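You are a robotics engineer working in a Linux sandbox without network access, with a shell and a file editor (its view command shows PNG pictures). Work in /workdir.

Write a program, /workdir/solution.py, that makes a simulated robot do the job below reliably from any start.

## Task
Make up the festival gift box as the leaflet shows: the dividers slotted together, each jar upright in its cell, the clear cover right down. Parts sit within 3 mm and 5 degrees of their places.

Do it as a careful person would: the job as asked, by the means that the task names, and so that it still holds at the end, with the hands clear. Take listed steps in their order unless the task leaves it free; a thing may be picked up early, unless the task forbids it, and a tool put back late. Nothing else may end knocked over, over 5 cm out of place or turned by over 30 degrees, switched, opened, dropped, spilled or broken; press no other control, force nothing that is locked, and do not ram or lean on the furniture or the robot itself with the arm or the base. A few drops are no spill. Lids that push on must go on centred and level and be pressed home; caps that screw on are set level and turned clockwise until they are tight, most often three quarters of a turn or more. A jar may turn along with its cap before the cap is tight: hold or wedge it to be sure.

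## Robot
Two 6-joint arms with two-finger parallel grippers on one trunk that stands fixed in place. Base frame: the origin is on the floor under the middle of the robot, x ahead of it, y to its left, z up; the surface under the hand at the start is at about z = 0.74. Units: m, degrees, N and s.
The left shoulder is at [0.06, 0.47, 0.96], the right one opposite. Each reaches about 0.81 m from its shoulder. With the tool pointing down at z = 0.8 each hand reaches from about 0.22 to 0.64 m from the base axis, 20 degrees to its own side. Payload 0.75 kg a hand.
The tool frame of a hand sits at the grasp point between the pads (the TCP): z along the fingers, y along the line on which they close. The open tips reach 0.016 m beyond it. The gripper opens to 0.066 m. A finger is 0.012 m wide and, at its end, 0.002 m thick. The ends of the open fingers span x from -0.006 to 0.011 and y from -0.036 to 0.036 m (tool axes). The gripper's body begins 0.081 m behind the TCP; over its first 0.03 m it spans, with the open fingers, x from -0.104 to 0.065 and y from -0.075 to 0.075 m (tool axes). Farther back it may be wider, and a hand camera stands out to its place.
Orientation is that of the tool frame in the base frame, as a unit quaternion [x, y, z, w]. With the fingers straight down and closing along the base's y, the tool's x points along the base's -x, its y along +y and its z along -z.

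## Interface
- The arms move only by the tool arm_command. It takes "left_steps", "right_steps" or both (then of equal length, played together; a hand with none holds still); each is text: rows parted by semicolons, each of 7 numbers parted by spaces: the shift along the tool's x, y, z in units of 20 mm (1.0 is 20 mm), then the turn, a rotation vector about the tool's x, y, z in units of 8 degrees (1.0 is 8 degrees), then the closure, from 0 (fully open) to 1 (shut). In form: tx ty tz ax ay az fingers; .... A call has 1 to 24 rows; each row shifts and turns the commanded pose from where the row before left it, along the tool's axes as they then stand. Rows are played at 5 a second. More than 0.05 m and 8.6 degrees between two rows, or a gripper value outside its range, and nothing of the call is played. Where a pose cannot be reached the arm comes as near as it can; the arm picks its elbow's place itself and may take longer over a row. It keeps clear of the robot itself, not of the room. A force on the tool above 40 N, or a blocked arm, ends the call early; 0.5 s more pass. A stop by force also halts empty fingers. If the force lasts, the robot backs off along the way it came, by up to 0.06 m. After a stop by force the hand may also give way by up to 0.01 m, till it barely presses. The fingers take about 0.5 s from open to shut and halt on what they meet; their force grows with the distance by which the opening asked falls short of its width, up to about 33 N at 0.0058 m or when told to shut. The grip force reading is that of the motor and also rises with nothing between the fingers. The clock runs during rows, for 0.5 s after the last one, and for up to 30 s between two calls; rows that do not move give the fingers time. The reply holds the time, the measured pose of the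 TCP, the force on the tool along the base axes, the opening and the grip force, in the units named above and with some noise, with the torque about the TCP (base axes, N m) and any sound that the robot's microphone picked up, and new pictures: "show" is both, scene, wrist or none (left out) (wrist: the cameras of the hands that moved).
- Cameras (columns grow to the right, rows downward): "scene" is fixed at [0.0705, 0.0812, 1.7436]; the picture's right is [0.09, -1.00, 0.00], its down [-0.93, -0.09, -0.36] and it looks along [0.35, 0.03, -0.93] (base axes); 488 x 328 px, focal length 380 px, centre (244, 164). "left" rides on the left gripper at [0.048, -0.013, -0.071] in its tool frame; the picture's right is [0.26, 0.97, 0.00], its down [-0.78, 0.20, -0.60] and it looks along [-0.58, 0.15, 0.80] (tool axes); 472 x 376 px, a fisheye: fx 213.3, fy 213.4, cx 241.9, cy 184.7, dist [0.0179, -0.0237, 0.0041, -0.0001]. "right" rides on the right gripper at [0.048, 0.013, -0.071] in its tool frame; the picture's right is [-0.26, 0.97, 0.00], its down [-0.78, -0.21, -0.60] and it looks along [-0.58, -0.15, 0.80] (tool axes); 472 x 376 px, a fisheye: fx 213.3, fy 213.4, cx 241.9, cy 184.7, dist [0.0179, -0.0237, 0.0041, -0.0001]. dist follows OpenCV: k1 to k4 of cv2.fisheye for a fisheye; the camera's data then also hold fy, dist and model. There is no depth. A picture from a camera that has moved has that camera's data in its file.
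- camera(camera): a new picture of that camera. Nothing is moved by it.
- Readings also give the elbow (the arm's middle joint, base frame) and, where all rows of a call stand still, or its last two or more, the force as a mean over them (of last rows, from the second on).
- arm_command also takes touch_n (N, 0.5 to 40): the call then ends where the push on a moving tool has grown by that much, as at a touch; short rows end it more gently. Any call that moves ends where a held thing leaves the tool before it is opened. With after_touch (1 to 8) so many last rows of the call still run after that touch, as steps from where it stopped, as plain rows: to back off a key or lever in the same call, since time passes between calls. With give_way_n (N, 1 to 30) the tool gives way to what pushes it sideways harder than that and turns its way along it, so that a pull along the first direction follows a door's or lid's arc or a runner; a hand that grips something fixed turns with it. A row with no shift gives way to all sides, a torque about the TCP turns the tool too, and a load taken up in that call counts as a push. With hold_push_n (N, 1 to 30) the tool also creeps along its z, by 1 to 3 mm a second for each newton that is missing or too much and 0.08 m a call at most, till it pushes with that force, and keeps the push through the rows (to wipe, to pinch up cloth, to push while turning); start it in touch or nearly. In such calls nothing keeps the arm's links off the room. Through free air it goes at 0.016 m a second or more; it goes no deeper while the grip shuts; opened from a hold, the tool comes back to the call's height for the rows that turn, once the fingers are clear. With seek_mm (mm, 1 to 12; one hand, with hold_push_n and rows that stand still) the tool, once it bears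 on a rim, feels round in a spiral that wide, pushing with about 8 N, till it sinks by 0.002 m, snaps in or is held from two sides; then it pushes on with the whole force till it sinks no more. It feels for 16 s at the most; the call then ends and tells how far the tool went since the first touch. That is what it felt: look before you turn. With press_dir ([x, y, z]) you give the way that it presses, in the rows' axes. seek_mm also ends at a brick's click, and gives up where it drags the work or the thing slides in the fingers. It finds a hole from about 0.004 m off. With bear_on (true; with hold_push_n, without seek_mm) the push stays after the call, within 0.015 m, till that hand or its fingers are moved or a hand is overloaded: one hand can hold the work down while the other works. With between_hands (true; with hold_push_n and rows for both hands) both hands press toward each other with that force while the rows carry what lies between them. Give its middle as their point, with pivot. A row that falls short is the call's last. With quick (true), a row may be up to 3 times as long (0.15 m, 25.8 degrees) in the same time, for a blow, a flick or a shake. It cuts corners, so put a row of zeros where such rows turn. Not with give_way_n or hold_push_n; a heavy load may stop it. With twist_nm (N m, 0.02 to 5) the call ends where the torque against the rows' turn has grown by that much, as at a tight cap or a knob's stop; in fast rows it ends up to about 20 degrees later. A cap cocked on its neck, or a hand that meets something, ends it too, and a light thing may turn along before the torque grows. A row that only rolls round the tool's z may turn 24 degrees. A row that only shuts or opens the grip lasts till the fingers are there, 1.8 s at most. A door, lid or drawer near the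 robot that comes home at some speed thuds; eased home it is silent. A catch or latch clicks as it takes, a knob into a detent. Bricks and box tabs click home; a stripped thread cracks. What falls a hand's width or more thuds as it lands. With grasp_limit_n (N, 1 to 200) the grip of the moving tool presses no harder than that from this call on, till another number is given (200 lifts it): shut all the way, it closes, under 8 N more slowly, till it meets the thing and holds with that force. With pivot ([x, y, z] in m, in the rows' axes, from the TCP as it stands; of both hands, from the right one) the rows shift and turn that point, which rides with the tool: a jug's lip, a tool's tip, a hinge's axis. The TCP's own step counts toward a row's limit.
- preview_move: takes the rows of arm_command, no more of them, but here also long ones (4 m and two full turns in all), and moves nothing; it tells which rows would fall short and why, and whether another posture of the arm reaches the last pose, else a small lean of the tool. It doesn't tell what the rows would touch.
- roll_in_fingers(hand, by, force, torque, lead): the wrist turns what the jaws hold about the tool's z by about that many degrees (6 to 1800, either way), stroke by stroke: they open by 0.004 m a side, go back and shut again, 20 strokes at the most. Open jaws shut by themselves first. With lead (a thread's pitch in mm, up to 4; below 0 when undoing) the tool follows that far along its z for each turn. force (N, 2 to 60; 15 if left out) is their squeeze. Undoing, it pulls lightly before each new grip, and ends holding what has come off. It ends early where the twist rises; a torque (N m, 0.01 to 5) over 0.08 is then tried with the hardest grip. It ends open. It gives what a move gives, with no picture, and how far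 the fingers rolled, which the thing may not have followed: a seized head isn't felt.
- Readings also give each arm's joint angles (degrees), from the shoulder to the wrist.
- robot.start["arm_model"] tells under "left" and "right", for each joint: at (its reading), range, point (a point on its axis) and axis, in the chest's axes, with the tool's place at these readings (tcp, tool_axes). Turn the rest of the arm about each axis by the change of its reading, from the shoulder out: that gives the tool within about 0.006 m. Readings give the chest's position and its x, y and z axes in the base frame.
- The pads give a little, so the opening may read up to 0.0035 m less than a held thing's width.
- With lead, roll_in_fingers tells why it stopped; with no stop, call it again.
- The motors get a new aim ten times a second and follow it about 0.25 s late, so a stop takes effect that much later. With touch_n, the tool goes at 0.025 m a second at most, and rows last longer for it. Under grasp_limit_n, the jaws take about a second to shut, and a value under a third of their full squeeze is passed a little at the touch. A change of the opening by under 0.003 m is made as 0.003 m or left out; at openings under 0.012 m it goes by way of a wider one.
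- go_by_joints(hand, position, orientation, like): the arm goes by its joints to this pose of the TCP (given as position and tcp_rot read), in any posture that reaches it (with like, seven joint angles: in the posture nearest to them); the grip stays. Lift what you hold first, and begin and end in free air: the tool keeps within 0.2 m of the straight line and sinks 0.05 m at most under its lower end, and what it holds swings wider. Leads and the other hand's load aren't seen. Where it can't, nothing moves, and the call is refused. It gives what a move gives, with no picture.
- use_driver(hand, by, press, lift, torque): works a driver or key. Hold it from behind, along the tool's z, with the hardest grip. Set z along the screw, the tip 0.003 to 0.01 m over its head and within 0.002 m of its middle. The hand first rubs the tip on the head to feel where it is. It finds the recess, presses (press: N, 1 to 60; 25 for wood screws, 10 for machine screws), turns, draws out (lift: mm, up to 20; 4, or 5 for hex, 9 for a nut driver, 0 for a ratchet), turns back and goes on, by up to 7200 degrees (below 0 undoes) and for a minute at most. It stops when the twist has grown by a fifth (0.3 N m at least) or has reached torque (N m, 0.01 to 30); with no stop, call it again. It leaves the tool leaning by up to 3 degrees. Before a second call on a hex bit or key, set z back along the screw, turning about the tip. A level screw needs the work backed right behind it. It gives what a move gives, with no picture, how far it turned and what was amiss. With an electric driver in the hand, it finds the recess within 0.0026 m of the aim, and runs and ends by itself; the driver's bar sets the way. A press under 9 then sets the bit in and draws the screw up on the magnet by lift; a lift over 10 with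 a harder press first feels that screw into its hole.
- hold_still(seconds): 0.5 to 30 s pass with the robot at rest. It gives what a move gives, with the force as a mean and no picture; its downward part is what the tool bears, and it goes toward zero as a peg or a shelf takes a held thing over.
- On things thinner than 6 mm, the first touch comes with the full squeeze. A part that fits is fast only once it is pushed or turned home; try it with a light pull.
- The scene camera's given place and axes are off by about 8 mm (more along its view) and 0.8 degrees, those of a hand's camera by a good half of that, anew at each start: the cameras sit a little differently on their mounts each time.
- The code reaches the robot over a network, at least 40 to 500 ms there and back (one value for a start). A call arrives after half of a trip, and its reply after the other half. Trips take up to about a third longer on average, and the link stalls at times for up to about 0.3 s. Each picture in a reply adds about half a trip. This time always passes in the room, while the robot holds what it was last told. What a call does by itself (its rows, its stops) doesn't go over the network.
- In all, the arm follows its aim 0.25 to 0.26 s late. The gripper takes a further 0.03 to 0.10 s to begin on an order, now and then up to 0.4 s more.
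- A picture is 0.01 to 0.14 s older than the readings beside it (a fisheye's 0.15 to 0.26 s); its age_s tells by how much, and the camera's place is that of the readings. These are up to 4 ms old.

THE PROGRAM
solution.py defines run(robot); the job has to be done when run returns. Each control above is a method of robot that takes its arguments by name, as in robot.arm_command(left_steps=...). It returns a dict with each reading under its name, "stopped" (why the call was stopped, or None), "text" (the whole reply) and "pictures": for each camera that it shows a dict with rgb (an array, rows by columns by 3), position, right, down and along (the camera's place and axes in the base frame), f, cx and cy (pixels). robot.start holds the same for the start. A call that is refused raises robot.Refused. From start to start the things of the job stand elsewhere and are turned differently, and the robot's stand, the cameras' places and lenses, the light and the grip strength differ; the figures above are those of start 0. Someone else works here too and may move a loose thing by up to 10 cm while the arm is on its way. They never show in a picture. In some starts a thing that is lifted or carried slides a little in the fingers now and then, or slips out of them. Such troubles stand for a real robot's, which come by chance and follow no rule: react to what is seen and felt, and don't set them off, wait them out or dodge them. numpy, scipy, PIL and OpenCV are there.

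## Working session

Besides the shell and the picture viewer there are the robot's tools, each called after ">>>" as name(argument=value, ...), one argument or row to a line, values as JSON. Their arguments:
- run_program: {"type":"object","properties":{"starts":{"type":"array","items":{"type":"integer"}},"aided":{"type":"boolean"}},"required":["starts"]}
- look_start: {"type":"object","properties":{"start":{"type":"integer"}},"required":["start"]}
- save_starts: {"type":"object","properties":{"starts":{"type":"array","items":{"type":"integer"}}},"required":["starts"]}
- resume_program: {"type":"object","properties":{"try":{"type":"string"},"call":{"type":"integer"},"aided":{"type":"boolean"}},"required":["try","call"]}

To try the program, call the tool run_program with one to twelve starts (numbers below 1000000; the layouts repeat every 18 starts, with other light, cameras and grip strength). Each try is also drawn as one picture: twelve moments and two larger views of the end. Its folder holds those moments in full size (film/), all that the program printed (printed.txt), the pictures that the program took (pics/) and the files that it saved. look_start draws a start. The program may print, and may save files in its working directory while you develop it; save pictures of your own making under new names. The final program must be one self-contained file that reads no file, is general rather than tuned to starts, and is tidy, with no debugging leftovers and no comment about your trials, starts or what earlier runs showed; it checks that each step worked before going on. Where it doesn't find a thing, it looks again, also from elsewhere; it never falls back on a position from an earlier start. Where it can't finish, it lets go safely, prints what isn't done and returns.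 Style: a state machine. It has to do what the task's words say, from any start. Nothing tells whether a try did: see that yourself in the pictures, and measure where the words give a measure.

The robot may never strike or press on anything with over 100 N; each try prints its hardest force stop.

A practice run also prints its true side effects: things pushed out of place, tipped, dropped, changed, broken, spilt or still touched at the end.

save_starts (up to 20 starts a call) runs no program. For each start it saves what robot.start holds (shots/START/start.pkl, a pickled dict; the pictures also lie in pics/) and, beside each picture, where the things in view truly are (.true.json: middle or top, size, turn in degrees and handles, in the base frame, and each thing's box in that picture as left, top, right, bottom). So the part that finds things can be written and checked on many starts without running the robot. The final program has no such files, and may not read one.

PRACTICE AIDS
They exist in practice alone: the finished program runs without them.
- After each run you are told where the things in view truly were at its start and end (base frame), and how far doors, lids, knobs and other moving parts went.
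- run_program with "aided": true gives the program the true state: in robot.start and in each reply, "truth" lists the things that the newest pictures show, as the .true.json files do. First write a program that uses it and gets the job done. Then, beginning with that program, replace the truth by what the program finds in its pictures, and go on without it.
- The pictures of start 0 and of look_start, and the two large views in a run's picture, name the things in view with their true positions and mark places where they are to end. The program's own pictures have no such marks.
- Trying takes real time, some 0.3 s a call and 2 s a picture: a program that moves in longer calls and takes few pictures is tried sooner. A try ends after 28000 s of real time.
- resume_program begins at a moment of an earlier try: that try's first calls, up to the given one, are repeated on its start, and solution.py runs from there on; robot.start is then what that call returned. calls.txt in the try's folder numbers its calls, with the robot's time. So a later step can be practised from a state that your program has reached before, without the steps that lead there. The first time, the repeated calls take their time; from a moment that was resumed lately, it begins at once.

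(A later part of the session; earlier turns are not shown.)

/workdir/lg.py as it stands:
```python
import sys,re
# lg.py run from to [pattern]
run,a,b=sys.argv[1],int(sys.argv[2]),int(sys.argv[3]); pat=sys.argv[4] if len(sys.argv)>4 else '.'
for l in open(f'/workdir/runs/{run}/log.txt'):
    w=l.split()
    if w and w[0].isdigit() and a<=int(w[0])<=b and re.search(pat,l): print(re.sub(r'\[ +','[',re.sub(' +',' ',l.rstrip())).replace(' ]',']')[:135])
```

>>> run_program(
  starts=[204,5,7,8,10,11,12,13,14,2,3,9],
  aided=true,
)

```text
start 204: the program ran to its end; ended at 1435 s after 786 calls; force stops 0; side effects: none; picture: runs/028_start204/film.png
truly, at the start (base frame, m): gift box middle [0.498, 0.037, 0.757], turned -17.0 degrees; card divider middle [0.284, -0.245, 0.764], turned -89.0 degrees; card divider middle [0.319, -0.245, 0.764], turned -89.0 degrees; card divider middle [0.354, -0.245, 0.764], turned -89.0 degrees; card divider middle [0.389, -0.244, 0.764], turned -89.0 degrees; aloo sev jar middle [0.426, 0.3, 0.77], turned -115.0 degrees; ratlami sev jar middle [0.494, 0.368, 0.77], turned -78.0 degrees; aloo sev jar middle [0.358, 0.368, 0.77], turned -91.0 degrees; ratlami sev jar middle [0.358, 0.232, 0.77], turned -104.0 degrees; gathiya jar middle [0.494, 0.232, 0.77], turned -67.0 degrees; ratlami sev jar middle [0.494, 0.3, 0.77], turned -80.0 degrees; aloo sev jar middle [0.358, 0.3, 0.77], turned -93.0 degrees; ratlami sev jar middle [0.426, 0.232, 0.77], turned -106.0 degrees; aloo sev jar middle [0.426, 0.368, 0.77], turned -69.0 degrees; clear cover middle [0.507, -0.243, 0.789], turned -89.0 degrees; jar tray middle [0.426, 0.3, 0.746], turned -90.0 degrees
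truly, at the end (base frame, m): gift box middle [0.365, 0.041, 0.757], turned 6.0 degrees; card divider middle [0.362, 0.068, 0.759], turned -174.0 degrees; card divider middle [0.368, 0.014, 0.759], turned -174.0 degrees; card divider middle [0.339, 0.038, 0.759], turned -84.0 degrees; card divider middle [0.391, 0.044, 0.759], turned -84.0 degrees; aloo sev jar middle [0.422, -0.007, 0.771], turned 26.0 degrees; ratlami sev jar middle [0.359, 0.094, 0.771], turned -73.0 degrees; aloo sev jar middle [0.306, 0.089, 0.771], turned -91.0 degrees; ratlami sev jar middle [0.417, 0.046, 0.771], turned -122.0 degrees; gathiya jar middle [0.364, 0.04, 0.771], turned -71.0 degrees; ratlami sev jar middle [0.311, 0.037, 0.771], turned -55.0 degrees; aloo sev jar middle [0.315, -0.017, 0.771], turned -82.0 degrees; ratlami sev jar middle [0.372, -0.013, 0.771], turned -105.0 degrees; aloo sev jar middle [0.411, 0.099, 0.771], turned 23.0 degrees; clear cover middle [0.365, 0.041, 0.784], turned -84.0 degrees; jar tray middle [0.426, 0.3, 0.746], turned -90.0 degrees
Setback: a thing is not where it was
Setback: the divider has slid out of its groove
Setback: test drop box
Setback: test drop box
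Setback: test drop box
Setback: test drop box
The gift box is made up.
real 1775 cpu 188

start 5: the program ran to its end; ended at 1097 s after 619 calls; force stops 0; side effects: none; picture: runs/028_start5/film.png
truly, at the start (base frame, m): gift box middle [0.544, 0.041, 0.757], turned -20.0 degrees; card divider middle [0.33, -0.202, 0.764], turned -90.0 degrees; card divider middle [0.365, -0.202, 0.764], turned -90.0 degrees; card divider middle [0.4, -0.202, 0.764], turned -90.0 degrees; card divider middle [0.435, -0.203, 0.764], turned -90.0 degrees; aloo sev jar middle [0.452, 0.296, 0.77], turned -118.0 degrees; ratlami sev jar middle [0.524, 0.36, 0.77], turned -81.0 degrees; aloo sev jar middle [0.388, 0.368, 0.77], turned -94.0 degrees; ratlami sev jar middle [0.366, 0.241, 0.77], turned -7.0 degrees; gathiya jar middle [0.516, 0.224, 0.77], turned -70.0 degrees; ratlami sev jar middle [0.52, 0.292, 0.77], turned -83.0 degrees; aloo sev jar middle [0.384, 0.3, 0.77], turned -96.0 degrees; ratlami sev jar middle [0.448, 0.228, 0.77], turned -109.0 degrees; aloo sev jar middle [0.456, 0.364, 0.77], turned -72.0 degrees; clear cover middle [0.571, -0.201, 0.789], turned -176.0 degrees; jar tray middle [0.452, 0.296, 0.746], turned -93.0 degrees
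truly, at the end (base frame, m): gift box middle [0.413, 0.039, 0.757], turned 7.0 degrees; card divider middle [0.41, 0.065, 0.759], turned -173.0 degrees; card divider middle [0.416, 0.013, 0.759], turned -173.0 degrees; card divider middle [0.386, 0.036, 0.759], turned -83.0 degrees; card divider middle [0.439, 0.042, 0.759], turned -83.0 degrees; aloo sev jar middle [0.472, -0.007, 0.771], turned -175.0 degrees; ratlami sev jar middle [0.406, 0.092, 0.771], turned -89.0 degrees; aloo sev jar middle [0.353, 0.085, 0.771], turned -95.0 degrees; ratlami sev jar middle [0.466, 0.044, 0.771], turned 1.0 degrees; gathiya jar middle [0.413, 0.04, 0.771], turned -70.0 degrees; ratlami sev jar middle [0.36, 0.033, 0.771], turned -89.0 degrees; aloo sev jar middle [0.366, -0.019, 0.771], turned -96.0 degrees; ratlami sev jar middle [0.42, -0.014, 0.771], turned -176.0 degrees; aloo sev jar middle [0.458, 0.1, 0.771], turned -149.0 degrees; clear cover middle [0.413, 0.039, 0.784], turned -173.0 degrees; jar tray middle [0.452, 0.296, 0.746], turned -93.0 degrees
Setback: test drop box
Setback: test drop tray
Setback: test drop box
Setback: test drop box
The gift box is made up.
real 1388 cpu 134

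start 7: the program ran to its end; ended at 1060 s after 439 calls; force stops 0; side effects: gift ratlami2 on the floor; picture: runs/028_start7/film.png
truly, at the start (base frame, m): gift box middle [0.461, 0.075, 0.757], turned -86.0 degrees; card divider middle [0.263, -0.179, 0.764], turned -86.0 degrees; card divider middle [0.298, -0.176, 0.764], turned -86.0 degrees; card divider middle [0.333, -0.174, 0.764], turned -86.0 degrees; card divider middle [0.368, -0.172, 0.764], turned -86.0 degrees; aloo sev jar middle [0.402, 0.327, 0.77], turned -113.0 degrees; ratlami sev jar middle [0.467, 0.397, 0.77], turned -76.0 degrees; aloo sev jar middle [0.331, 0.392, 0.77], turned -89.0 degrees; ratlami sev jar middle [0.337, 0.256, 0.77], turned -102.0 degrees; gathiya jar middle [0.473, 0.261, 0.77], turned -65.0 degrees; ratlami sev jar middle [0.47, 0.329, 0.77], turned -78.0 degrees; aloo sev jar middle [0.334, 0.324, 0.77], turned -91.0 degrees; ratlami sev jar middle [0.405, 0.259, 0.77], turned -104.0 degrees; aloo sev jar middle [0.399, 0.394, 0.77], turned -67.0 degrees; clear cover middle [0.493, -0.25, 0.789], turned 87.0 degrees; jar tray middle [0.402, 0.327, 0.746], turned -88.0 degrees
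truly, at the end (base frame, m): gift box middle [0.342, 0.047, 0.757], turned -82.0 degrees; card divider middle [0.338, 0.074, 0.759], turned -172.0 degrees; card divider middle [0.346, 0.021, 0.759], turned -172.0 degrees; card divider middle [0.316, 0.044, 0.759], turned -82.0 degrees; card divider middle [0.368, 0.051, 0.759], turned -82.0 degrees; aloo sev jar middle [0.402, 0.327, 0.77], turned -113.0 degrees; ratlami sev jar middle [0.467, 0.397, 0.77], turned -76.0 degrees; aloo sev jar middle [0.331, 0.392, 0.77], turned -89.0 degrees; gathiya jar middle [0.342, 0.048, 0.771], turned -69.0 degrees; ratlami sev jar middle [0.47, 0.329, 0.77], turned -78.0 degrees; aloo sev jar middle [0.335, 0.325, 0.77], turned -91.0 degrees; ratlami sev jar middle [0.405, 0.259, 0.77], turned -104.0 degrees; aloo sev jar middle [0.399, 0.394, 0.77], turned -67.0 degrees; clear cover middle [0.495, -0.25, 0.789], turned 87.0 degrees; jar tray middle [0.402, 0.327, 0.746], turned -88.0 degrees; divider board middle [0.413, -0.169, 0.749], turned -86.0 degrees
Setback: test drop tray
Setback: cannot find one of the orange jars
Setback: cannot find one of the orange jars
Setback: cannot find one of the orange jars
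Not done: the orange jar is not in its place in cell (0, -1); the orange jar is not in its place in cell (1, 0); the orange jar is not in its place in cell (-1, 0); the orange jar is not in its place in cell (0, 1); the blue jar is not in its place in cell (1, -1); the blue jar is not in its place in cell (-1, -1); the blue jar is not in its place in cell (1, 1); the blue jar is not in its place in cell (-1, 1); the cover is not right down
real 1433 cpu 295

start 8: the program ran to its end; ended at 2018 s after 855 calls; force stops 0; side effects: none; picture: runs/028_start8/film.png
truly, at the start (base frame, m): gift box middle [0.488, 0.042, 0.757], turned 26.0 degrees; card divider middle [0.283, -0.218, 0.764], turned -89.0 degrees; card divider middle [0.318, -0.217, 0.764], turned -89.0 degrees; card divider middle [0.353, -0.216, 0.764], turned -89.0 degrees; card divider middle [0.388, -0.215, 0.764], turned -89.0 degrees; aloo sev jar middle [0.426, 0.3, 0.77], turned -115.0 degrees; ratlami sev jar middle [0.494, 0.368, 0.77], turned -78.0 degrees; aloo sev jar middle [0.358, 0.368, 0.77], turned -91.0 degrees; ratlami sev jar middle [0.35, 0.232, 0.77], turned -134.0 degrees; gathiya jar middle [0.494, 0.232, 0.77], turned -67.0 degrees; ratlami sev jar middle [0.494, 0.3, 0.77], turned -80.0 degrees; aloo sev jar middle [0.358, 0.3, 0.77], turned -93.0 degrees; ratlami sev jar middle [0.426, 0.232, 0.77], turned -106.0 degrees; aloo sev jar middle [0.426, 0.368, 0.77], turned -69.0 degrees; clear cover middle [0.506, -0.212, 0.789], turned -89.0 degrees; jar tray middle [0.426, 0.3, 0.746], turned -90.0 degrees
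truly, at the end (base frame, m): gift box middle [0.365, 0.033, 0.757], turned 7.0 degrees; card divider middle [0.362, 0.059, 0.759], turned -173.0 degrees; card divider middle [0.369, 0.007, 0.759], turned -173.0 degrees; card divider middle [0.339, 0.03, 0.759], turned -83.0 degrees; card divider middle [0.391, 0.036, 0.759], turned -83.0 degrees; aloo sev jar middle [0.425, -0.013, 0.771], turned -142.0 degrees; ratlami sev jar middle [0.358, 0.085, 0.771], turned -83.0 degrees; aloo sev jar middle [0.308, 0.079, 0.771], turned -91.0 degrees; ratlami sev jar middle [0.419, 0.039, 0.771], turned -115.0 degrees; gathiya jar middle [0.366, 0.032, 0.771], turned -68.0 degrees; ratlami sev jar middle [0.313, 0.026, 0.771], turned -112.0 degrees; aloo sev jar middle [0.319, -0.027, 0.771], turned -72.0 degrees; ratlami sev jar middle [0.372, -0.02, 0.771], turned -111.0 degrees; aloo sev jar middle [0.411, 0.092, 0.771], turned 35.0 degrees; clear cover middle [0.365, 0.033, 0.784], turned -83.0 degrees; jar tray middle [0.426, 0.3, 0.746], turned -90.0 degrees
Setback: test drop box
Setback: test drop tray
Setback: the left arm falls short
Setback: the left arm falls short
Setback: the left arm falls short
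Setback: the left arm falls short
Setback: the left arm falls short
Setback: test drop path
Setback: test drop box
The gift box is made up.
real 2363 cpu 296

start 10: the program ran to its end; ended at 763 s after 410 calls; force stops 0; side effects: none; picture: runs/028_start10/film.png
truly, at the start (base frame, m): gift box middle [0.47, 0.041, 0.757], turned -81.0 degrees; card divider middle [0.278, -0.239, 0.764], turned -96.0 degrees; card divider middle [0.312, -0.243, 0.764], turned -96.0 degrees; card divider middle [0.347, -0.246, 0.764], turned -96.0 degrees; card divider middle [0.382, -0.25, 0.764], turned -96.0 degrees; aloo sev jar middle [0.386, 0.286, 0.77], turned -112.0 degrees; ratlami sev jar middle [0.45, 0.357, 0.77], turned -75.0 degrees; aloo sev jar middle [0.314, 0.35, 0.77], turned -88.0 degrees; ratlami sev jar middle [0.321, 0.214, 0.77], turned -101.0 degrees; gathiya jar middle [0.457, 0.221, 0.77], turned -64.0 degrees; ratlami sev jar middle [0.454, 0.289, 0.77], turned -77.0 degrees; aloo sev jar middle [0.318, 0.282, 0.77], turned -90.0 degrees; ratlami sev jar middle [0.389, 0.218, 0.77], turned -103.0 degrees; aloo sev jar middle [0.382, 0.353, 0.77], turned -66.0 degrees; clear cover middle [0.516, -0.245, 0.789], turned 77.0 degrees; jar tray middle [0.386, 0.286, 0.746], turned -87.0 degrees
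truly, at the end (base frame, m): gift box middle [0.338, 0.043, 0.757], turned -84.0 degrees; card divider middle [0.335, 0.07, 0.759], turned -174.0 degrees; card divider middle [0.316, -0.229, 0.769], turned -96.0 degrees; card divider middle [0.348, -0.247, 0.764], turned -96.0 degrees; card divider middle [0.383, -0.25, 0.764], turned -96.0 degrees; aloo sev jar middle [0.386, 0.286, 0.77], turned -112.0 degrees; ratlami sev jar middle [0.45, 0.357, 0.77], turned -75.0 degrees; aloo sev jar middle [0.314, 0.35, 0.77], turned -88.0 degrees; ratlami sev jar middle [0.321, 0.214, 0.77], turned -101.0 degrees; gathiya jar middle [0.457, 0.221, 0.77], turned -64.0 degrees; ratlami sev jar middle [0.454, 0.289, 0.77], turned -77.0 degrees; aloo sev jar middle [0.318, 0.282, 0.77], turned -90.0 degrees; ratlami sev jar middle [0.389, 0.218, 0.77], turned -103.0 degrees; aloo sev jar middle [0.382, 0.353, 0.77], turned -66.0 degrees; clear cover middle [0.517, -0.245, 0.789], turned 77.0 degrees; divider board middle [0.427, -0.255, 0.749], turned -96.0 degrees
Setback: the divider does not enter its groove
Setback: the divider does not enter its groove
Setback: the divider has slid out of its groove
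Setback: the divider does not enter its groove
Setback: a thing is not where it was
Setback: a thing is not where it was
Setback: the divider has slid out of its groove
Setback: the divider does not enter its groove
Setback: the divider has slid out of its groove
Setback: the divider does not enter its groove
Not done: divider 2 is not seated; divider 3 is not seated; divider 4 is not seated; the pink jar is not in its place in cell (0, 0); the orange jar is not in its place in cell (0, -1); the orange jar is not in its place in cell (1, 0); the orange jar is not in its place in cell (-1, 0); the orange jar is not in its place in cell (0, 1); the blue jar is not in its place in cell (1, -1); the blue jar is not in its place in cell (-1, -1); the blue jar is not in its place in cell (1, 1); the blue jar is not in its place in cell (-1, 1); the cover is not right down
real 1151 cpu 67

start 11: the program ran to its end; ended at 1354 s after 585 calls; force stops 0; side effects: gift aloo1 on the floor; picture: runs/028_start11/film.png
truly, at the start (base frame, m): gift box middle [0.538, 0.042, 0.757], turned -92.0 degrees; card divider middle [0.327, -0.183, 0.764], turned -98.0 degrees; card divider middle [0.362, -0.188, 0.764], turned -98.0 degrees; card divider middle [0.397, -0.193, 0.764], turned -98.0 degrees; card divider middle [0.431, -0.198, 0.764], turned -98.0 degrees; aloo sev jar middle [0.444, 0.299, 0.77], turned -112.0 degrees; ratlami sev jar middle [0.508, 0.371, 0.77], turned -75.0 degrees; aloo sev jar middle [0.372, 0.364, 0.77], turned -88.0 degrees; ratlami sev jar middle [0.379, 0.228, 0.77], turned -101.0 degrees; gathiya jar middle [0.515, 0.235, 0.77], turned -64.0 degrees; ratlami sev jar middle [0.512, 0.303, 0.77], turned -77.0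 degrees; aloo sev jar middle [0.376, 0.296, 0.77], turned -90.0 degrees; ratlami sev jar middle [0.447, 0.231, 0.77], turned -103.0 degrees; aloo sev jar middle [0.44, 0.367, 0.77], turned -66.0 degrees; clear cover middle [0.569, -0.27, 0.788], turned -16.0 degrees; jar tray middle [0.444, 0.299, 0.746], turned -87.0 degrees
truly, at the end (base frame, m): gift box middle [0.392, 0.038, 0.757], turned -82.0 degrees; card divider middle [0.389, 0.065, 0.759], turned -172.0 degrees; card divider middle [0.396, 0.012, 0.759], turned -172.0 degrees; card divider middle [0.366, 0.035, 0.759], turned -82.0 degrees; card divider middle [0.419, 0.042, 0.759], turned -82.0 degrees; aloo sev jar middle [0.032, 0.262, 0.022], turned -89.0 degrees; ratlami sev jar middle [0.387, 0.091, 0.771], turned -71.0 degrees; aloo sev jar middle [0.372, 0.364, 0.77], turned -88.0 degrees; ratlami sev jar middle [0.399, -0.015, 0.771], turned 37.0 degrees; gathiya jar middle [0.395, 0.04, 0.771], turned -75.0 degrees; ratlami sev jar middle [0.341, 0.034, 0.771], turned 19.0 degrees; aloo sev jar middle [0.376, 0.296, 0.77], turned -90.0 degrees; ratlami sev jar middle [0.445, 0.044, 0.771], turned -99.0 degrees; aloo sev jar middle [0.44, 0.367, 0.77], turned -66.0 degrees; clear cover middle [0.568, -0.27, 0.788], turned -16.0 degrees; jar tray middle [0.444, 0.299, 0.746], turned -87.0 degrees
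Setback: the divider has slid out of its groove
Setback: test drop box
Setback: test drop box
Setback: test drop box
Setback: cannot find one of the blue jars
Setback: the left arm was stopped: stopped in row 11 (left hand): the arm was blocked; the commanded pose is now the measured one
Setback: the left arm was stopped: left hand out of reach, approached as far as the arm can
Setback: the left arm was stopped: stopped in row 6 (left hand): the arm was blocked; the commanded pose is now the measured one
Setback: the left arm was stopped: stopped in row 5 (left hand): the arm was blocked (upper arm on something outside); the commanded pose is now the measured one
Setback: the left arm was stopped: left hand out of reach, approached as far as the arm can
Not done: the blue jar is not in its place in cell (1, -1); the blue jar is not in its place in cell (-1, -1); the blue jar is not in its place in cell (1, 1); the blue jar is not in its place in cell (-1, 1); the cover is not right down
real 1673 cpu 198

start 12: the program ran to its end; ended at 1426 s after 661 calls; force stops 0; side effects: none; picture: runs/028_start12/film.png
truly, at the start (base frame, m): gift box middle [0.485, 0.099, 0.757], turned -81.0 degrees; card divider middle [0.264, -0.159, 0.764], turned -96.0 degrees; card divider middle [0.299, -0.163, 0.764], turned -96.0 degrees; card divider middle [0.334, -0.167, 0.764], turned -96.0 degrees; card divider middle [0.369, -0.171, 0.764], turned -96.0 degrees; aloo sev jar middle [0.426, 0.35, 0.77], turned -115.0 degrees; ratlami sev jar middle [0.494, 0.418, 0.77], turned -78.0 degrees; aloo sev jar middle [0.358, 0.418, 0.77], turned -91.0 degrees; ratlami sev jar middle [0.358, 0.282, 0.77], turned -104.0 degrees; gathiya jar middle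 [0.494, 0.282, 0.77], turned -67.0 degrees; ratlami sev jar middle [0.494, 0.35, 0.77], turned -80.0 degrees; aloo sev jar middle [0.358, 0.35, 0.77], turned -93.0 degrees; ratlami sev jar middle [0.426, 0.282, 0.77], turned -106.0 degrees; aloo sev jar middle [0.426, 0.418, 0.77], turned -69.0 degrees; clear cover middle [0.48, -0.268, 0.789], turned -3.0 degrees; jar tray middle [0.426, 0.35, 0.746], turned -90.0 degrees
truly, at the end (base frame, m): gift box middle [0.396, 0.057, 0.757], turned -94.0 degrees; card divider middle [0.397, 0.084, 0.759], turned -4.0 degrees; card divider middle [0.394, 0.031, 0.759], turned 176.0 degrees; card divider middle [0.369, 0.059, 0.759], turned -94.0 degrees; card divider middle [0.422, 0.056, 0.759], turned -94.0 degrees; aloo sev jar middle [0.43, 0.378, 0.77], turned 112.0 degrees; ratlami sev jar middle [0.4, 0.11, 0.771], turned -81.0 degrees; aloo sev jar middle [0.358, 0.418, 0.77], turned -91.0 degrees; ratlami sev jar middle [0.389, 0.005, 0.771], turned -102.0 degrees; gathiya jar middle [0.397, 0.058, 0.771], turned -64.0 degrees; ratlami sev jar middle [0.343, 0.062, 0.771], turned -95.0 degrees; aloo sev jar middle [0.359, 0.351, 0.77], turned -92.0 degrees; ratlami sev jar middle [0.449, 0.056, 0.771], turned 98.0 degrees; aloo sev jar middle [0.422, 0.426, 0.77], turned -71.0 degrees; clear cover middle [0.483, -0.269, 0.789], turned -3.0 degrees; jar tray middle [0.426, 0.35, 0.746], turned -90.0 degrees
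Setback: test drop box
Setback: test drop box
Setback: test drop tray
Setback: the box is not where it was
Setback: the box is not where it was
Setback: the box is not where it was
Setback: the box is not where it was
Setback: the box is not where it was
Setback: the box is not where it was
Setback: the box is not where it was
Setback: the box is not where it was
Setback: the box is not where it was
Not done: the blue jar is not in its place in cell (1, -1); the blue jar is not in its place in cell (-1, -1); the blue jar is not in its place in cell (1, 1); the blue jar is not in its place in cell (-1, 1); the cover is not right down
real 1806 cpu 172

start 13: the program ran to its end; ended at 1930 s after 808 calls; force stops 7, the hardest at 60 N; side effects: none; picture: runs/028_start13/film.png
truly, at the start (base frame, m): gift box middle [0.456, 0.04, 0.757], turned -90.0 degrees; card divider middle [0.283, -0.182, 0.764], turned -92.0 degrees; card divider middle [0.318, -0.183, 0.764], turned -92.0 degrees; card divider middle [0.353, -0.184, 0.764], turned -92.0 degrees; card divider middle [0.388, -0.185, 0.764], turned -92.0 degrees; aloo sev jar middle [0.424, 0.279, 0.77], turned -114.0 degrees; ratlami sev jar middle [0.491, 0.347, 0.77], turned -77.0 degrees; aloo sev jar middle [0.355, 0.346, 0.77], turned -90.0 degrees; ratlami sev jar middle [0.356, 0.21, 0.77], turned -103.0 degrees; gathiya jar middle [0.492, 0.211, 0.77], turned -66.0 degrees; ratlami sev jar middle [0.492, 0.279, 0.77], turned -79.0 degrees; aloo sev jar middle [0.356, 0.278, 0.77], turned -92.0 degrees; ratlami sev jar middle [0.424, 0.211, 0.77], turned -105.0 degrees; aloo sev jar middle [0.423, 0.347, 0.77], turned -68.0 degrees; clear cover middle [0.506, -0.189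, 0.789], turned -92.0 degrees; jar tray middle [0.424, 0.279, 0.746], turned -89.0 degrees
truly, at the end (base frame, m): gift box middle [0.35, 0.025, 0.757], turned -90.0 degrees; card divider middle [0.35, 0.051, 0.759], turned 180.0 degrees; card divider middle [0.35, -0.001, 0.759], turned 180.0 degrees; card divider middle [0.324, 0.025, 0.759], turned -90.0 degrees; card divider middle [0.377, 0.025, 0.759], turned -90.0 degrees; aloo sev jar middle [0.296, -0.027, 0.771], turned -46.0 degrees; ratlami sev jar middle [0.349, 0.078, 0.771], turned -77.0 degrees; aloo sev jar middle [0.402, 0.079, 0.771], turned -88.0 degrees; ratlami sev jar middle [0.298, 0.026, 0.771], turned -50.0 degrees; gathiya jar middle [0.35, 0.025, 0.771], turned -71.0 degrees; ratlami sev jar middle [0.403, 0.025, 0.771], turned -80.0 degrees; aloo sev jar middle [0.402, -0.028, 0.771], turned -95.0 degrees; ratlami sev jar middle [0.349, -0.028, 0.771], turned -105.0 degrees; clear cover middle [0.509, -0.189, 0.789], turned -91.0 degrees; jar tray middle [0.424, 0.278, 0.746], turned -89.0 degrees; divider board middle [0.432, -0.187, 0.749], turned -92.0 degrees
Setback: test drop box
Setback: the right arm was stopped: stopped in row 7 (right hand): the held thing left the tool; the commanded pose is now the measured one
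Setback: test drop tray
Setback: test drop tray
Setback: test drop tray
Setback: the left arm was stopped: stopped in row 18 (left hand): the force on the tool passed its limit at 40 N (the readings are from after the stop); the commanded pose is now the measured one
Setback: the left arm was stopped: stopped in row 19 (left hand): the force on the tool passed its limit at 60 N (the readings are from after the stop); the commanded pose is now the measured one
Setback: the left arm was stopped: stopped in row 20 (left hand): the force on the tool passed its limit at 48 N (the readings are from after the stop); the commanded pose is now the measured one
Setback: a thing is not where it was
Setback: the left arm was stopped: stopped in row 17 (left hand): the force on the tool passed its limit at 43 N (the readings are from after the stop); the commanded pose is now the measured one
Setback: the left arm was stopped: stopped in row 19 (left hand): the force on the tool passed its limit at 59 N (the readings are from after the stop); the commanded pose is now the measured one
Setback: the left arm was stopped: stopped in row 19 (left hand): the force on the tool passed its limit at 40 N (the readings are from after the stop); the commanded pose is now the measured one
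Setback: the left arm was stopped: stopped in row 22 (left hand): the force on the tool passed its limit at 45 N (the readings are from after the stop); the commanded pose is now the measured one
Setback: the left arm was stopped: stopped in row 15 (left hand): the arm was blocked (hand on something outside); the commanded pose is now the measured one
Setback: the left arm was stopped: left hand out of reach, approached as far as the arm can
Setback: the left arm was stopped: left hand out of reach, approached as far as the arm can
Setback: the left arm was stopped: left hand out of reach, approached as far as the arm can
Setback: the left arm was stopped: left hand out of reach, approached as far as the arm can
Not done: the blue jar is not in its place in cell (-1, 1); the cover is not right down
real 2167 cpu 289

start 14: the program ran to its end; ended at 305 s after 146 calls; force stops 0; side effects: none; picture: runs/028_start14/film.png
truly, at the start (base frame, m): gift box middle [0.493, 0.009, 0.757], turned -91.0 degrees; card divider middle [0.268, -0.236, 0.764], turned -86.0 degrees; card divider middle [0.302, -0.233, 0.764], turned -86.0 degrees; card divider middle [0.337, -0.231, 0.764], turned -86.0 degrees; card divider middle [0.372, -0.228, 0.764], turned -86.0 degrees; aloo sev jar middle [0.402, 0.293, 0.77], turned -115.0 degrees; ratlami sev jar middle [0.471, 0.361, 0.77], turned -78.0 degrees; aloo sev jar middle [0.335, 0.361, 0.77], turned -91.0 degrees; ratlami sev jar middle [0.334, 0.225, 0.77], turned -104.0 degrees; gathiya jar middle [0.469, 0.213, 0.77], turned -82.0 degrees; ratlami sev jar middle [0.47, 0.293, 0.77], turned -80.0 degrees; aloo sev jar middle [0.334, 0.293, 0.77], turned -93.0 degrees; ratlami sev jar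 middle [0.402, 0.225, 0.77], turned -106.0 degrees; aloo sev jar middle [0.403, 0.361, 0.77], turned -69.0 degrees; clear cover middle [0.54, -0.306, 0.787], turned 88.0 degrees; jar tray middle [0.402, 0.293, 0.746], turned -90.0 degrees
truly, at the end (base frame, m): gift box middle [0.328, 0.041, 0.757], turned -88.0 degrees; card divider middle [0.327, 0.067, 0.759], turned -178.0 degrees; card divider middle [0.304, -0.251, 0.769], turned -86.0 degrees; card divider middle [0.337, -0.231, 0.764], turned -86.0 degrees; card divider middle [0.372, -0.228, 0.764], turned -86.0 degrees; aloo sev jar middle [0.402, 0.293, 0.77], turned -115.0 degrees; ratlami sev jar middle [0.471, 0.361, 0.77], turned -78.0 degrees; aloo sev jar middle [0.335, 0.361, 0.77], turned -91.0 degrees; ratlami sev jar middle [0.334, 0.225, 0.77], turned -104.0 degrees; gathiya jar middle [0.469, 0.213, 0.77], turned -82.0 degrees; ratlami sev jar middle [0.47, 0.293, 0.77], turned -80.0 degrees; aloo sev jar middle [0.334, 0.293, 0.77], turned -93.0 degrees; ratlami sev jar middle [0.402, 0.225, 0.77], turned -106.0 degrees; aloo sev jar middle [0.403, 0.361, 0.77], turned -69.0 degrees; clear cover middle [0.54, -0.306, 0.787], turned 88.0 degrees; jar tray middle [0.402, 0.293, 0.746], turned -90.0 degrees
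Setback: the right arm was stopped: stopped in row 6 (right hand): the held thing left the tool; the commanded pose is now the measured one
Setback: a thing is not where it was
Setback: a thing is not where it was
Setback: a thing is not where it was
Setback: no divider of the right kind is in sight
Setback: a thing is not where it was
Setback: a thing is not where it was
Setback: a thing is not where it was
Setback: a thing is not where it was
Setback: no divider of the right kind is in sight
Not done: divider 2 is not seated; divider 3 is not seated; divider 4 is not seated; the pink jar is not in its place in cell (0, 0); the orange jar is not in its place in cell (0, -1); the orange jar is not in its place in cell (1, 0); the orange jar is not in its place in cell (-1, 0); the orange jar is not in its place in cell (0, 1); the blue jar is not in its place in cell (1, -1); the blue jar is not in its place in cell (-1, -1); the blue jar is not in its place in cell (1, 1); the blue jar is not in its place in cell (-1, 1); the cover is not right down
real 350 cpu 36

start 2: the program ran to its end; ended at 1544 s after 698 calls; force stops 0; side effects: none; picture: runs/028_start2/film.png
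truly, at the start (base frame, m): gift box middle [0.484, 0.145, 0.757], turned 1.0 degrees; card divider middle [0.278, -0.116, 0.764], turned -89.0 degrees; card divider middle [0.313, -0.116, 0.764], turned -89.0 degrees; card divider middle [0.348, -0.115, 0.764], turned -89.0 degrees; card divider middle [0.383, -0.115, 0.764], turned -89.0 degrees; aloo sev jar middle [0.402, 0.383, 0.77], turned -114.0 degrees; ratlami sev jar middle [0.469, 0.453, 0.77], turned -77.0 degrees; aloo sev jar middle [0.333, 0.45, 0.77], turned -90.0 degrees; ratlami sev jar middle [0.336, 0.314, 0.77], turned -103.0 degrees; gathiya jar middle [0.472, 0.317, 0.77], turned -66.0 degrees; ratlami sev jar middle [0.47, 0.385, 0.77], turned -79.0 degrees; aloo sev jar middle [0.334, 0.382, 0.77], turned -92.0 degrees; ratlami sev jar middle [0.404, 0.315, 0.77], turned -105.0 degrees; aloo sev jar middle [0.401, 0.451, 0.77], turned -68.0 degrees; clear cover middle [0.519, -0.199, 0.788], turned -169.0 degrees; divider board middle [0.428, -0.114, 0.749], turned -89.0 degrees
truly, at the end (base frame, m): gift box middle [0.349, 0.09, 0.757], turned 0.0 degrees; card divider middle [0.349, 0.116, 0.759], turned 1.0 degrees; card divider middle [0.349, 0.063, 0.759], turned 1.0 degrees; card divider middle [0.323, 0.089, 0.759], turned -90.0 degrees; card divider middle [0.375, 0.09, 0.759], turned -89.0 degrees; aloo sev jar middle [0.402, 0.037, 0.771], turned 151.0 degrees; ratlami sev jar middle [0.349, 0.142, 0.771], turned -79.0 degrees; aloo sev jar middle [0.401, 0.144, 0.771], turned -67.0 degrees; ratlami sev jar middle [0.349, 0.035, 0.771], turned 121.0 degrees; gathiya jar middle [0.348, 0.09, 0.771], turned -70.0 degrees; ratlami sev jar middle [0.295, 0.089, 0.771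], turned -79.0 degrees; aloo sev jar middle [0.296, 0.035, 0.771], turned -89.0 degrees; ratlami sev jar middle [0.402, 0.089, 0.771], turned -105.0 degrees; aloo sev jar middle [0.295, 0.142, 0.771], turned 70.0 degrees; clear cover middle [0.349, 0.09, 0.784], turned -179.0 degrees; jar tray middle [0.4, 0.389, 0.746], turned -90.0 degrees
Setback: test drop box
Setback: test drop tray
Setback: test drop tray
Setback: the left arm falls short
Setback: test drop tray
Setback: the left arm falls short
Setback: a thing is not where it was
The gift box is made up.
real 1819 cpu 203

start 3: the program ran to its end; ended at 1073 s after 527 calls; force stops 0; side effects: none; picture: runs/028_start3/film.png
truly, at the start (base frame, m): gift box middle [0.463, 0.083, 0.757], turned -92.0 degrees; card divider middle [0.283, -0.185, 0.764], turned -82.0 degrees; card divider middle [0.318, -0.18, 0.764], turned -82.0 degrees; card divider middle [0.353, -0.175, 0.764], turned -82.0 degrees; card divider middle [0.387, -0.171, 0.764], turned -82.0 degrees; aloo sev jar middle [0.389, 0.345, 0.77], turned -106.0 degrees; ratlami sev jar middle [0.445, 0.423, 0.77], turned -69.0 degrees; aloo sev jar middle [0.311, 0.401, 0.77], turned -82.0 degrees; ratlami sev jar middle [0.333, 0.267, 0.77], turned -95.0 degrees; gathiya jar middle [0.467, 0.289, 0.77], turned -58.0 degrees; ratlami sev jar middle [0.456, 0.356, 0.77], turned -71.0 degrees; aloo sev jar middle [0.322, 0.334, 0.77], turned -84.0 degrees; ratlami sev jar middle [0.4, 0.278, 0.77], turned -97.0 degrees; aloo sev jar middle [0.378, 0.412, 0.77], turned -60.0 degrees; clear cover middle [0.504, -0.154, 0.789], turned -82.0 degrees; divider board middle [0.432, -0.164, 0.749], turned -82.0 degrees
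truly, at the end (base frame, m): gift box middle [0.349, 0.047, 0.757], turned -81.0 degrees; card divider middle [0.346, 0.073, 0.759], turned -171.0 degrees; card divider middle [0.353, 0.02, 0.759], turned -171.0 degrees; card divider middle [0.323, 0.042, 0.759], turned -81.0 degrees; card divider middle [0.376, 0.05, 0.759], turned -81.0 degrees; aloo sev jar middle [0.664, 0.007, 0.762], turned 147.0 degrees; ratlami sev jar middle [0.341, 0.099, 0.771], turned -69.0 degrees; aloo sev jar middle [0.311, 0.401, 0.77], turned -82.0 degrees; ratlami sev jar middle [0.401, 0.054, 0.771], turned -135.0 degrees; gathiya jar middle [0.353, 0.044, 0.771], turned -60.0 degrees; ratlami sev jar middle [0.297, 0.039, 0.771], turned -146.0 degrees; aloo sev jar middle [0.314, 0.339, 0.77], turned -83.0 degrees; ratlami sev jar middle [0.356, -0.007, 0.771], turned -92.0 degrees; aloo sev jar middle [0.378, 0.412, 0.77], turned -60.0 degrees; clear cover middle [0.508, -0.152, 0.789], turned -81.0 degrees; jar tray middle [0.389, 0.345, 0.746], turned -81.0 degrees
Setback: test drop tray
Setback: test drop box
Setback: the left arm falls short
Setback: a thing is not where it was
Setback: test drop tray
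Setback: no hand has a way there
Setback: no hand has a way there
Setback: the left arm was stopped: left hand out of reach, approached as far as the arm can
Setback: the left arm was stopped: left hand out of reach, approached as far as the arm can
Setback: the left arm was stopped: left hand out of reach, approached as far as the arm can
Setback: the left arm was stopped: left hand out of reach, approached as far as the arm can
Setback: the left arm was stopped: left hand out of reach, approached as far as the arm can
Setback: the left arm was stopped: left hand out of reach, approached as far as the arm can
Not done: the blue jar is not in its place in cell (1, -1); the blue jar is not in its place in cell (-1, -1); the blue jar is not in its place in cell (1, 1); the blue jar is not in its place in cell (-1, 1); the cover is not right down
real 1370 cpu 165

start 9: the program ran to its end; ended at 1491 s after 733 calls; force stops 0; side effects: none; picture: runs/028_start9/film.png
truly, at the start (base frame, m): gift box middle [0.533, 0.061, 0.757], turned -85.0 degrees; card divider middle [0.336, -0.229, 0.764], turned -81.0 degrees; card divider middle [0.37, -0.224, 0.764], turned -81.0 degrees; card divider middle [0.405, -0.218, 0.764], turned -81.0 degrees; card divider middle [0.44, -0.213, 0.764], turned -81.0 degrees; aloo sev jar middle [0.438, 0.299, 0.77], turned -109.0 degrees; ratlami sev jar middle [0.499, 0.374, 0.77], turned -72.0 degrees; aloo sev jar middle [0.363, 0.36, 0.77], turned -85.0 degrees; ratlami sev jar middle [0.378, 0.225, 0.77], turned -98.0 degrees; gathiya jar middle [0.513, 0.239, 0.77], turned -61.0 degrees; ratlami sev jar middle [0.506, 0.306, 0.77], turned -74.0 degrees; aloo sev jar middle [0.37, 0.292, 0.77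], turned -87.0 degrees; ratlami sev jar middle [0.445, 0.232, 0.77], turned -100.0 degrees; aloo sev jar middle [0.431, 0.367, 0.77], turned -63.0 degrees; clear cover middle [0.556, -0.195, 0.789], turned -81.0 degrees; divider board middle [0.484, -0.206, 0.749], turned -81.0 degrees
truly, at the end (base frame, m): gift box middle [0.412, 0.046, 0.757], turned -77.0 degrees; card divider middle [0.407, 0.072, 0.759], turned -167.0 degrees; card divider middle [0.418, 0.021, 0.759], turned -167.0 degrees; card divider middle [0.387, 0.041, 0.759], turned -77.0 degrees; card divider middle [0.438, 0.052, 0.759], turned -77.0 degrees; aloo sev jar middle [0.452, 0.11, 0.771], turned -52.0 degrees; ratlami sev jar middle [0.401, 0.099, 0.771], turned -72.0 degrees; aloo sev jar middle [0.373, -0.017, 0.771], turned -88.0 degrees; ratlami sev jar middle [0.424, -0.004, 0.771], turned -30.0 degrees; gathiya jar middle [0.415, 0.047, 0.771], turned -57.0 degrees; ratlami sev jar middle [0.361, 0.035, 0.771], turned 27.0 degrees; aloo sev jar middle [0.474, 0.007, 0.771], turned -89.0 degrees; ratlami sev jar middle [0.464, 0.058, 0.771], turned -76.0 degrees; aloo sev jar middle [0.349, 0.087, 0.771], turned -69.0 degrees; clear cover middle [0.413, 0.047, 0.784], turned -77.0 degrees; jar tray middle [0.438, 0.299, 0.746], turned -84.0 degrees
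Setback: the divider has slid out of its groove
Setback: the divider has slid out of its groove
Setback: test drop box
Setback: a thing is not where it was
Setback: test drop box
Setback: test drop tray
Setback: a thing is not where it was
Setback: test drop tray
The gift box is made up.
real 1817 cpu 187
```

```bash
cd /workdir && python3 lg.py 028_start14 55 100 'state|TROUBLE|STOP|grip|edge|DROPPED|divider|move' | head -50; grep -n "camera" runs/028_start14/calls.txt | awk '{print $1}' | tr '\n' ' ' | cut -c1-600
```

```text
55 122 move r 3 [284.3 67.5 815.3] err [0.95 0.66 2.51] [0.25 -0.12 -0.06] F [2.3, 7.9, -0.4]
56 124 move r C 11 [283.4 65.7 803.2] err [0.04 -1.2 -1.06] [0.01 -0.12 0.08] F [-1.6, -4.5, -1.4]
59 126 move r C 2 [282.7 65.6 801.9] err [0.95 -0.84 -0.87] [0.02 -0.08 0.03] F [-0.4, 0.0, -2.1]
60 128 move r C 2 [282.6 65.9 802.2] err [0.84 -0.54 -0.58] [0.14 -0.08 0.05] F [-1.4, -3.8, -1.7]
61 130 move r C 1 [281.7 64.7 800.6] err [-0.05 -1.73 -2.16] [-0.19 0.02 -0.1] F [4.3, 10.4, -2.1]
62 134 move r C 3 [283.4 64.9 797.2] err [-0.41 -1.46 -3.63] [-0.13 -0.01 0.1] F [0.0, 2.9, -1.9]
65 137 move r C 3 [282. 62.5 790.3] err [-0.91 -2.43 -3.89] [-0.35 -0.01 -0.12] F [-1.3, -2.1, -1.9]
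68 140 move r C 5 [281.8 62.1 787.7] err [0.18 -0.24 2.52] [0.37 -0.07 -0.12] F [0.9, 1.2, -0.8]
71 142 move r C 9 [282.4 61.1 777.4] err [0.46 -1.48 -0.95] [0.07 0.06 0.06] F [0.8, 3.7, -1.1]
75 147 move r 45 [281.1 59.1 818.7] err [-0.27 -0.11 1.2] [0.44 -0.14 -0.1] F [2.7, 1.9, 0.4]
75 147 state check_divider
76 147 state next_part
76 147 state fetch_divider
76 147 divider right 3.0
78 155 move r 349 [303.8 -287.3 851.5] err [-1.97 -0.01 0.2] [0.65 0.29 0.07] F [-2.5, -1.8, 1.2]
79 155 edge 0.9623793 0.44
80 157 move r 43 [308.2 -287.3 806.5] err [2.18 0.03 -1.94] [0.01 0.08 -0.2] F [-0.1, 0.1, 0.4]
82 160 move r 26 [305.9 -285.8 782.3] err [0.02 1.7 1.23] [0.16 0.22 0.29] F [2.3, 1.9, -0.8]
83 161 move r 2 [305.7 -287. 781.6] err [-0.18 0.51 0.54] [0. 0.22 0.13] F [-2.2, -0.2, 0.2]
85 163 grip 2.0
86 165 move r C 22 [305.8 -287.6 801.2] err [-0.3 -0.78 -2.54] [-0.27 -0.07 -0.07] F [1.7, 0.2, -2.1]
86 165 state seat_divider
87 167 STOP stopped in row 6 (right hand): the held thing left the tool; the commanded pose is now the measured one t: 167.2 | left_pos
87 167 TROUBLE the right arm was stopped: stopped in row 6 (right hand): the held thing left the tool; the commanded pose is now the me
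87 167 state recover
89 170 move r C 5 [308.2 -293.5 871.9] err [2.29 -1.24 -3.15] [-0.73 -0.28 -0.44] F [1.9, 2.0, -0.1]
90 174 move r 59 [285.5 -323.1 912.6] err [-0.14 -1.88 -6.37] [-1.01 0.1 -0.42] F [0.7, -0.5, -3.3]
91 174 DROPPED
92 179 move r 25 [311.8 -325.6 924.] err [2.18 0.87 5.11] [0.38 -0.7 -0.06] F [2.2, 0.0, -0.1]
94 186 move r 48 [270.2 -302.3 918.6] err [-0.4 -0.66 -0.37] [-0.11 0.11 0.19] F [2.7, 4.1, 1.6]
95 186 state pull_box
95 186 state next_part
95 186 state fetch_divider
95 186 divider right 3.0
97 194 move r 98 [341.1 -286. 854.] err [0.99 0.67 2.72] [0.1 -0.18 -0.11] F [3.0, 1.0, 0.7]
98 194 edge 0.94830525 0.03
98 194 TROUBLE a thing is not where it was
98 194 state recover
100 198 move r C 21 [338.4 -285.4 870.8] err [-1.93 -0.22 -4.15] [-0.16 0.21 -0.22] F [3.3, 1.7, -1.2]
2:2 5:5 7:7 9:9 12:12 14:14 16:16 18:18 23:23 30:30 33:33 36:36 39:39 46:46 47:47 49:49 50:50 57:57 58:58 63:63 64:64 66:66 67:67 69:69 70:70 72:72 73:73 76:76 79:79 81:81 84:84 91:91 93:93 95:95 98:98 102:102 104:104 108:108 110:110 114:114 118:118 120:120 124:124 126:126 130:130 132:132 136:136 138:138 142:142 
```

```bash
cd /workdir && python3 lg.py 028_start10 60 410 'state|TROUBLE|STOP|grip|edge|DROPPED|divider |dip' | head -100 | cut -c1-70
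```

```text
69 143 state check_divider
70 143 state next_part
70 143 state fetch_divider
70 143 divider right 3.0
73 151 edge 0.9774629 0.53
78 158 grip 1.8
79 160 state seat_divider
91 177 dip 0 1.21 1.07 26.86
96 188 dip 1 -0.08 -0.09 27.45
100 195 dip 1 0.35 0.05 27.66
104 203 dip 1 0.09 2.38 28.69
107 209 dip 1 -0.35 2.69 28.52
113 221 dip 1 0.24 2.31 29.2
116 227 dip 1 0.13 2.75 28.93
116 227 TROUBLE the divider does not enter its groove
116 227 state recover
117 231 state seat_divider
128 243 dip 0 1.02 1.33 27.73
135 253 dip 0 2.04 0.76 24.66
141 264 dip 1 0.09 0.43 28.1
144 270 dip 1 0.21 2.84 28.86
150 282 dip 1 0.13 1.11 29.0
153 288 dip 1 1.13 1.5 28.55
159 299 dip 1 0.34 2.74 28.69
162 306 dip 1 1.1 2.75 28.83
162 306 TROUBLE the divider does not enter its groove
162 306 state recover
163 310 state seat_divider
176 325 dip 0 1.59 -0.07 26.6
182 336 dip 1 1.13 2.1 29.09
185 342 dip 1 -0.95 1.24 28.08
190 352 dip 1 -1.29 1.87 28.93
193 358 dip 1 0.58 0.8 29.61
199 369 dip 1 2.33 2.72 29.62
199 369 TROUBLE the divider has slid out of its groove
199 369 state recover
200 374 state seat_divider
215 392 dip 0 0.22 1.69 25.81
219 399 dip 1 -1.57 0.74 27.91
222 406 dip 1 -1.3 1.26 28.22
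226 414 dip 1 -1.23 1.05 28.32
230 421 dip 1 -0.75 1.04 27.96
235 431 dip 1 -0.25 1.15 28.17
238 437 dip 1 -0.97 0.69 28.05
238 437 TROUBLE the divider does not enter its groove
238 437 state recover
239 441 state put_back
249 464 state pull_box
256 477 grip 7.6
261 486 state pull_box
261 486 state next_part
261 486 state fetch_divider
261 486 divider right 3.0
264 496 edge 0.9458009 0.04
264 496 TROUBLE a thing is not where it was
264 496 state recover
268 504 state pull_box
268 504 state next_part
268 504 state fetch_divider
268 504 divider right 3.0
270 510 edge 0.9512154 0.03
270 510 TROUBLE a thing is not where it was
270 510 state recover
274 518 state pull_box
274 518 state next_part
274 518 state fetch_divider
274 518 divider right 3.0
281 532 grip 1.8
282 534 state seat_divider
301 562 dip 0 2.36 -0.03 24.09
301 562 TROUBLE the divider has slid out of its groove
301 562 state recover
302 567 state seat_divider
314 580 dip 0 2.01 -0.34 24.36
320 592 dip 1 1.7 2.11 29.69
323 599 dip 1 -0.42 1.15 28.93
329 610 dip 1 -0.07 1.39 28.67
332 616 dip 1 0.13 1.37 29.09
337 626 dip 1 0.05 2.07 29.14
340 632 dip 1 -0.04 1.95 29.74
340 632 TROUBLE the divider does not enter its groove
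340 632 state recover
341 636 state seat_divider
352 649 dip 0 1.89 -0.4 25.41
358 661 dip 1 2.44 1.81 30.34
358 661 TROUBLE the divider has slid out of its groove
358 661 state recover
359 665 state seat_divider
371 678 dip 0 1.88 0.1 26.46
377 690 dip 1 2.09 1.4 30.55
380 696 dip 1 1.62 1.0 30.7
386 708 dip 1 2.09 2.27 30.85
389 714 dip 1 -0.11 1.42 29.22
395 726 dip 1 0.39 1.8 29.65
398 732 dip 1 2.28 0.7 30.08
398 732 TROUBLE the divider does not enter its groove
398 732 state give_up
409 759 state finish
```

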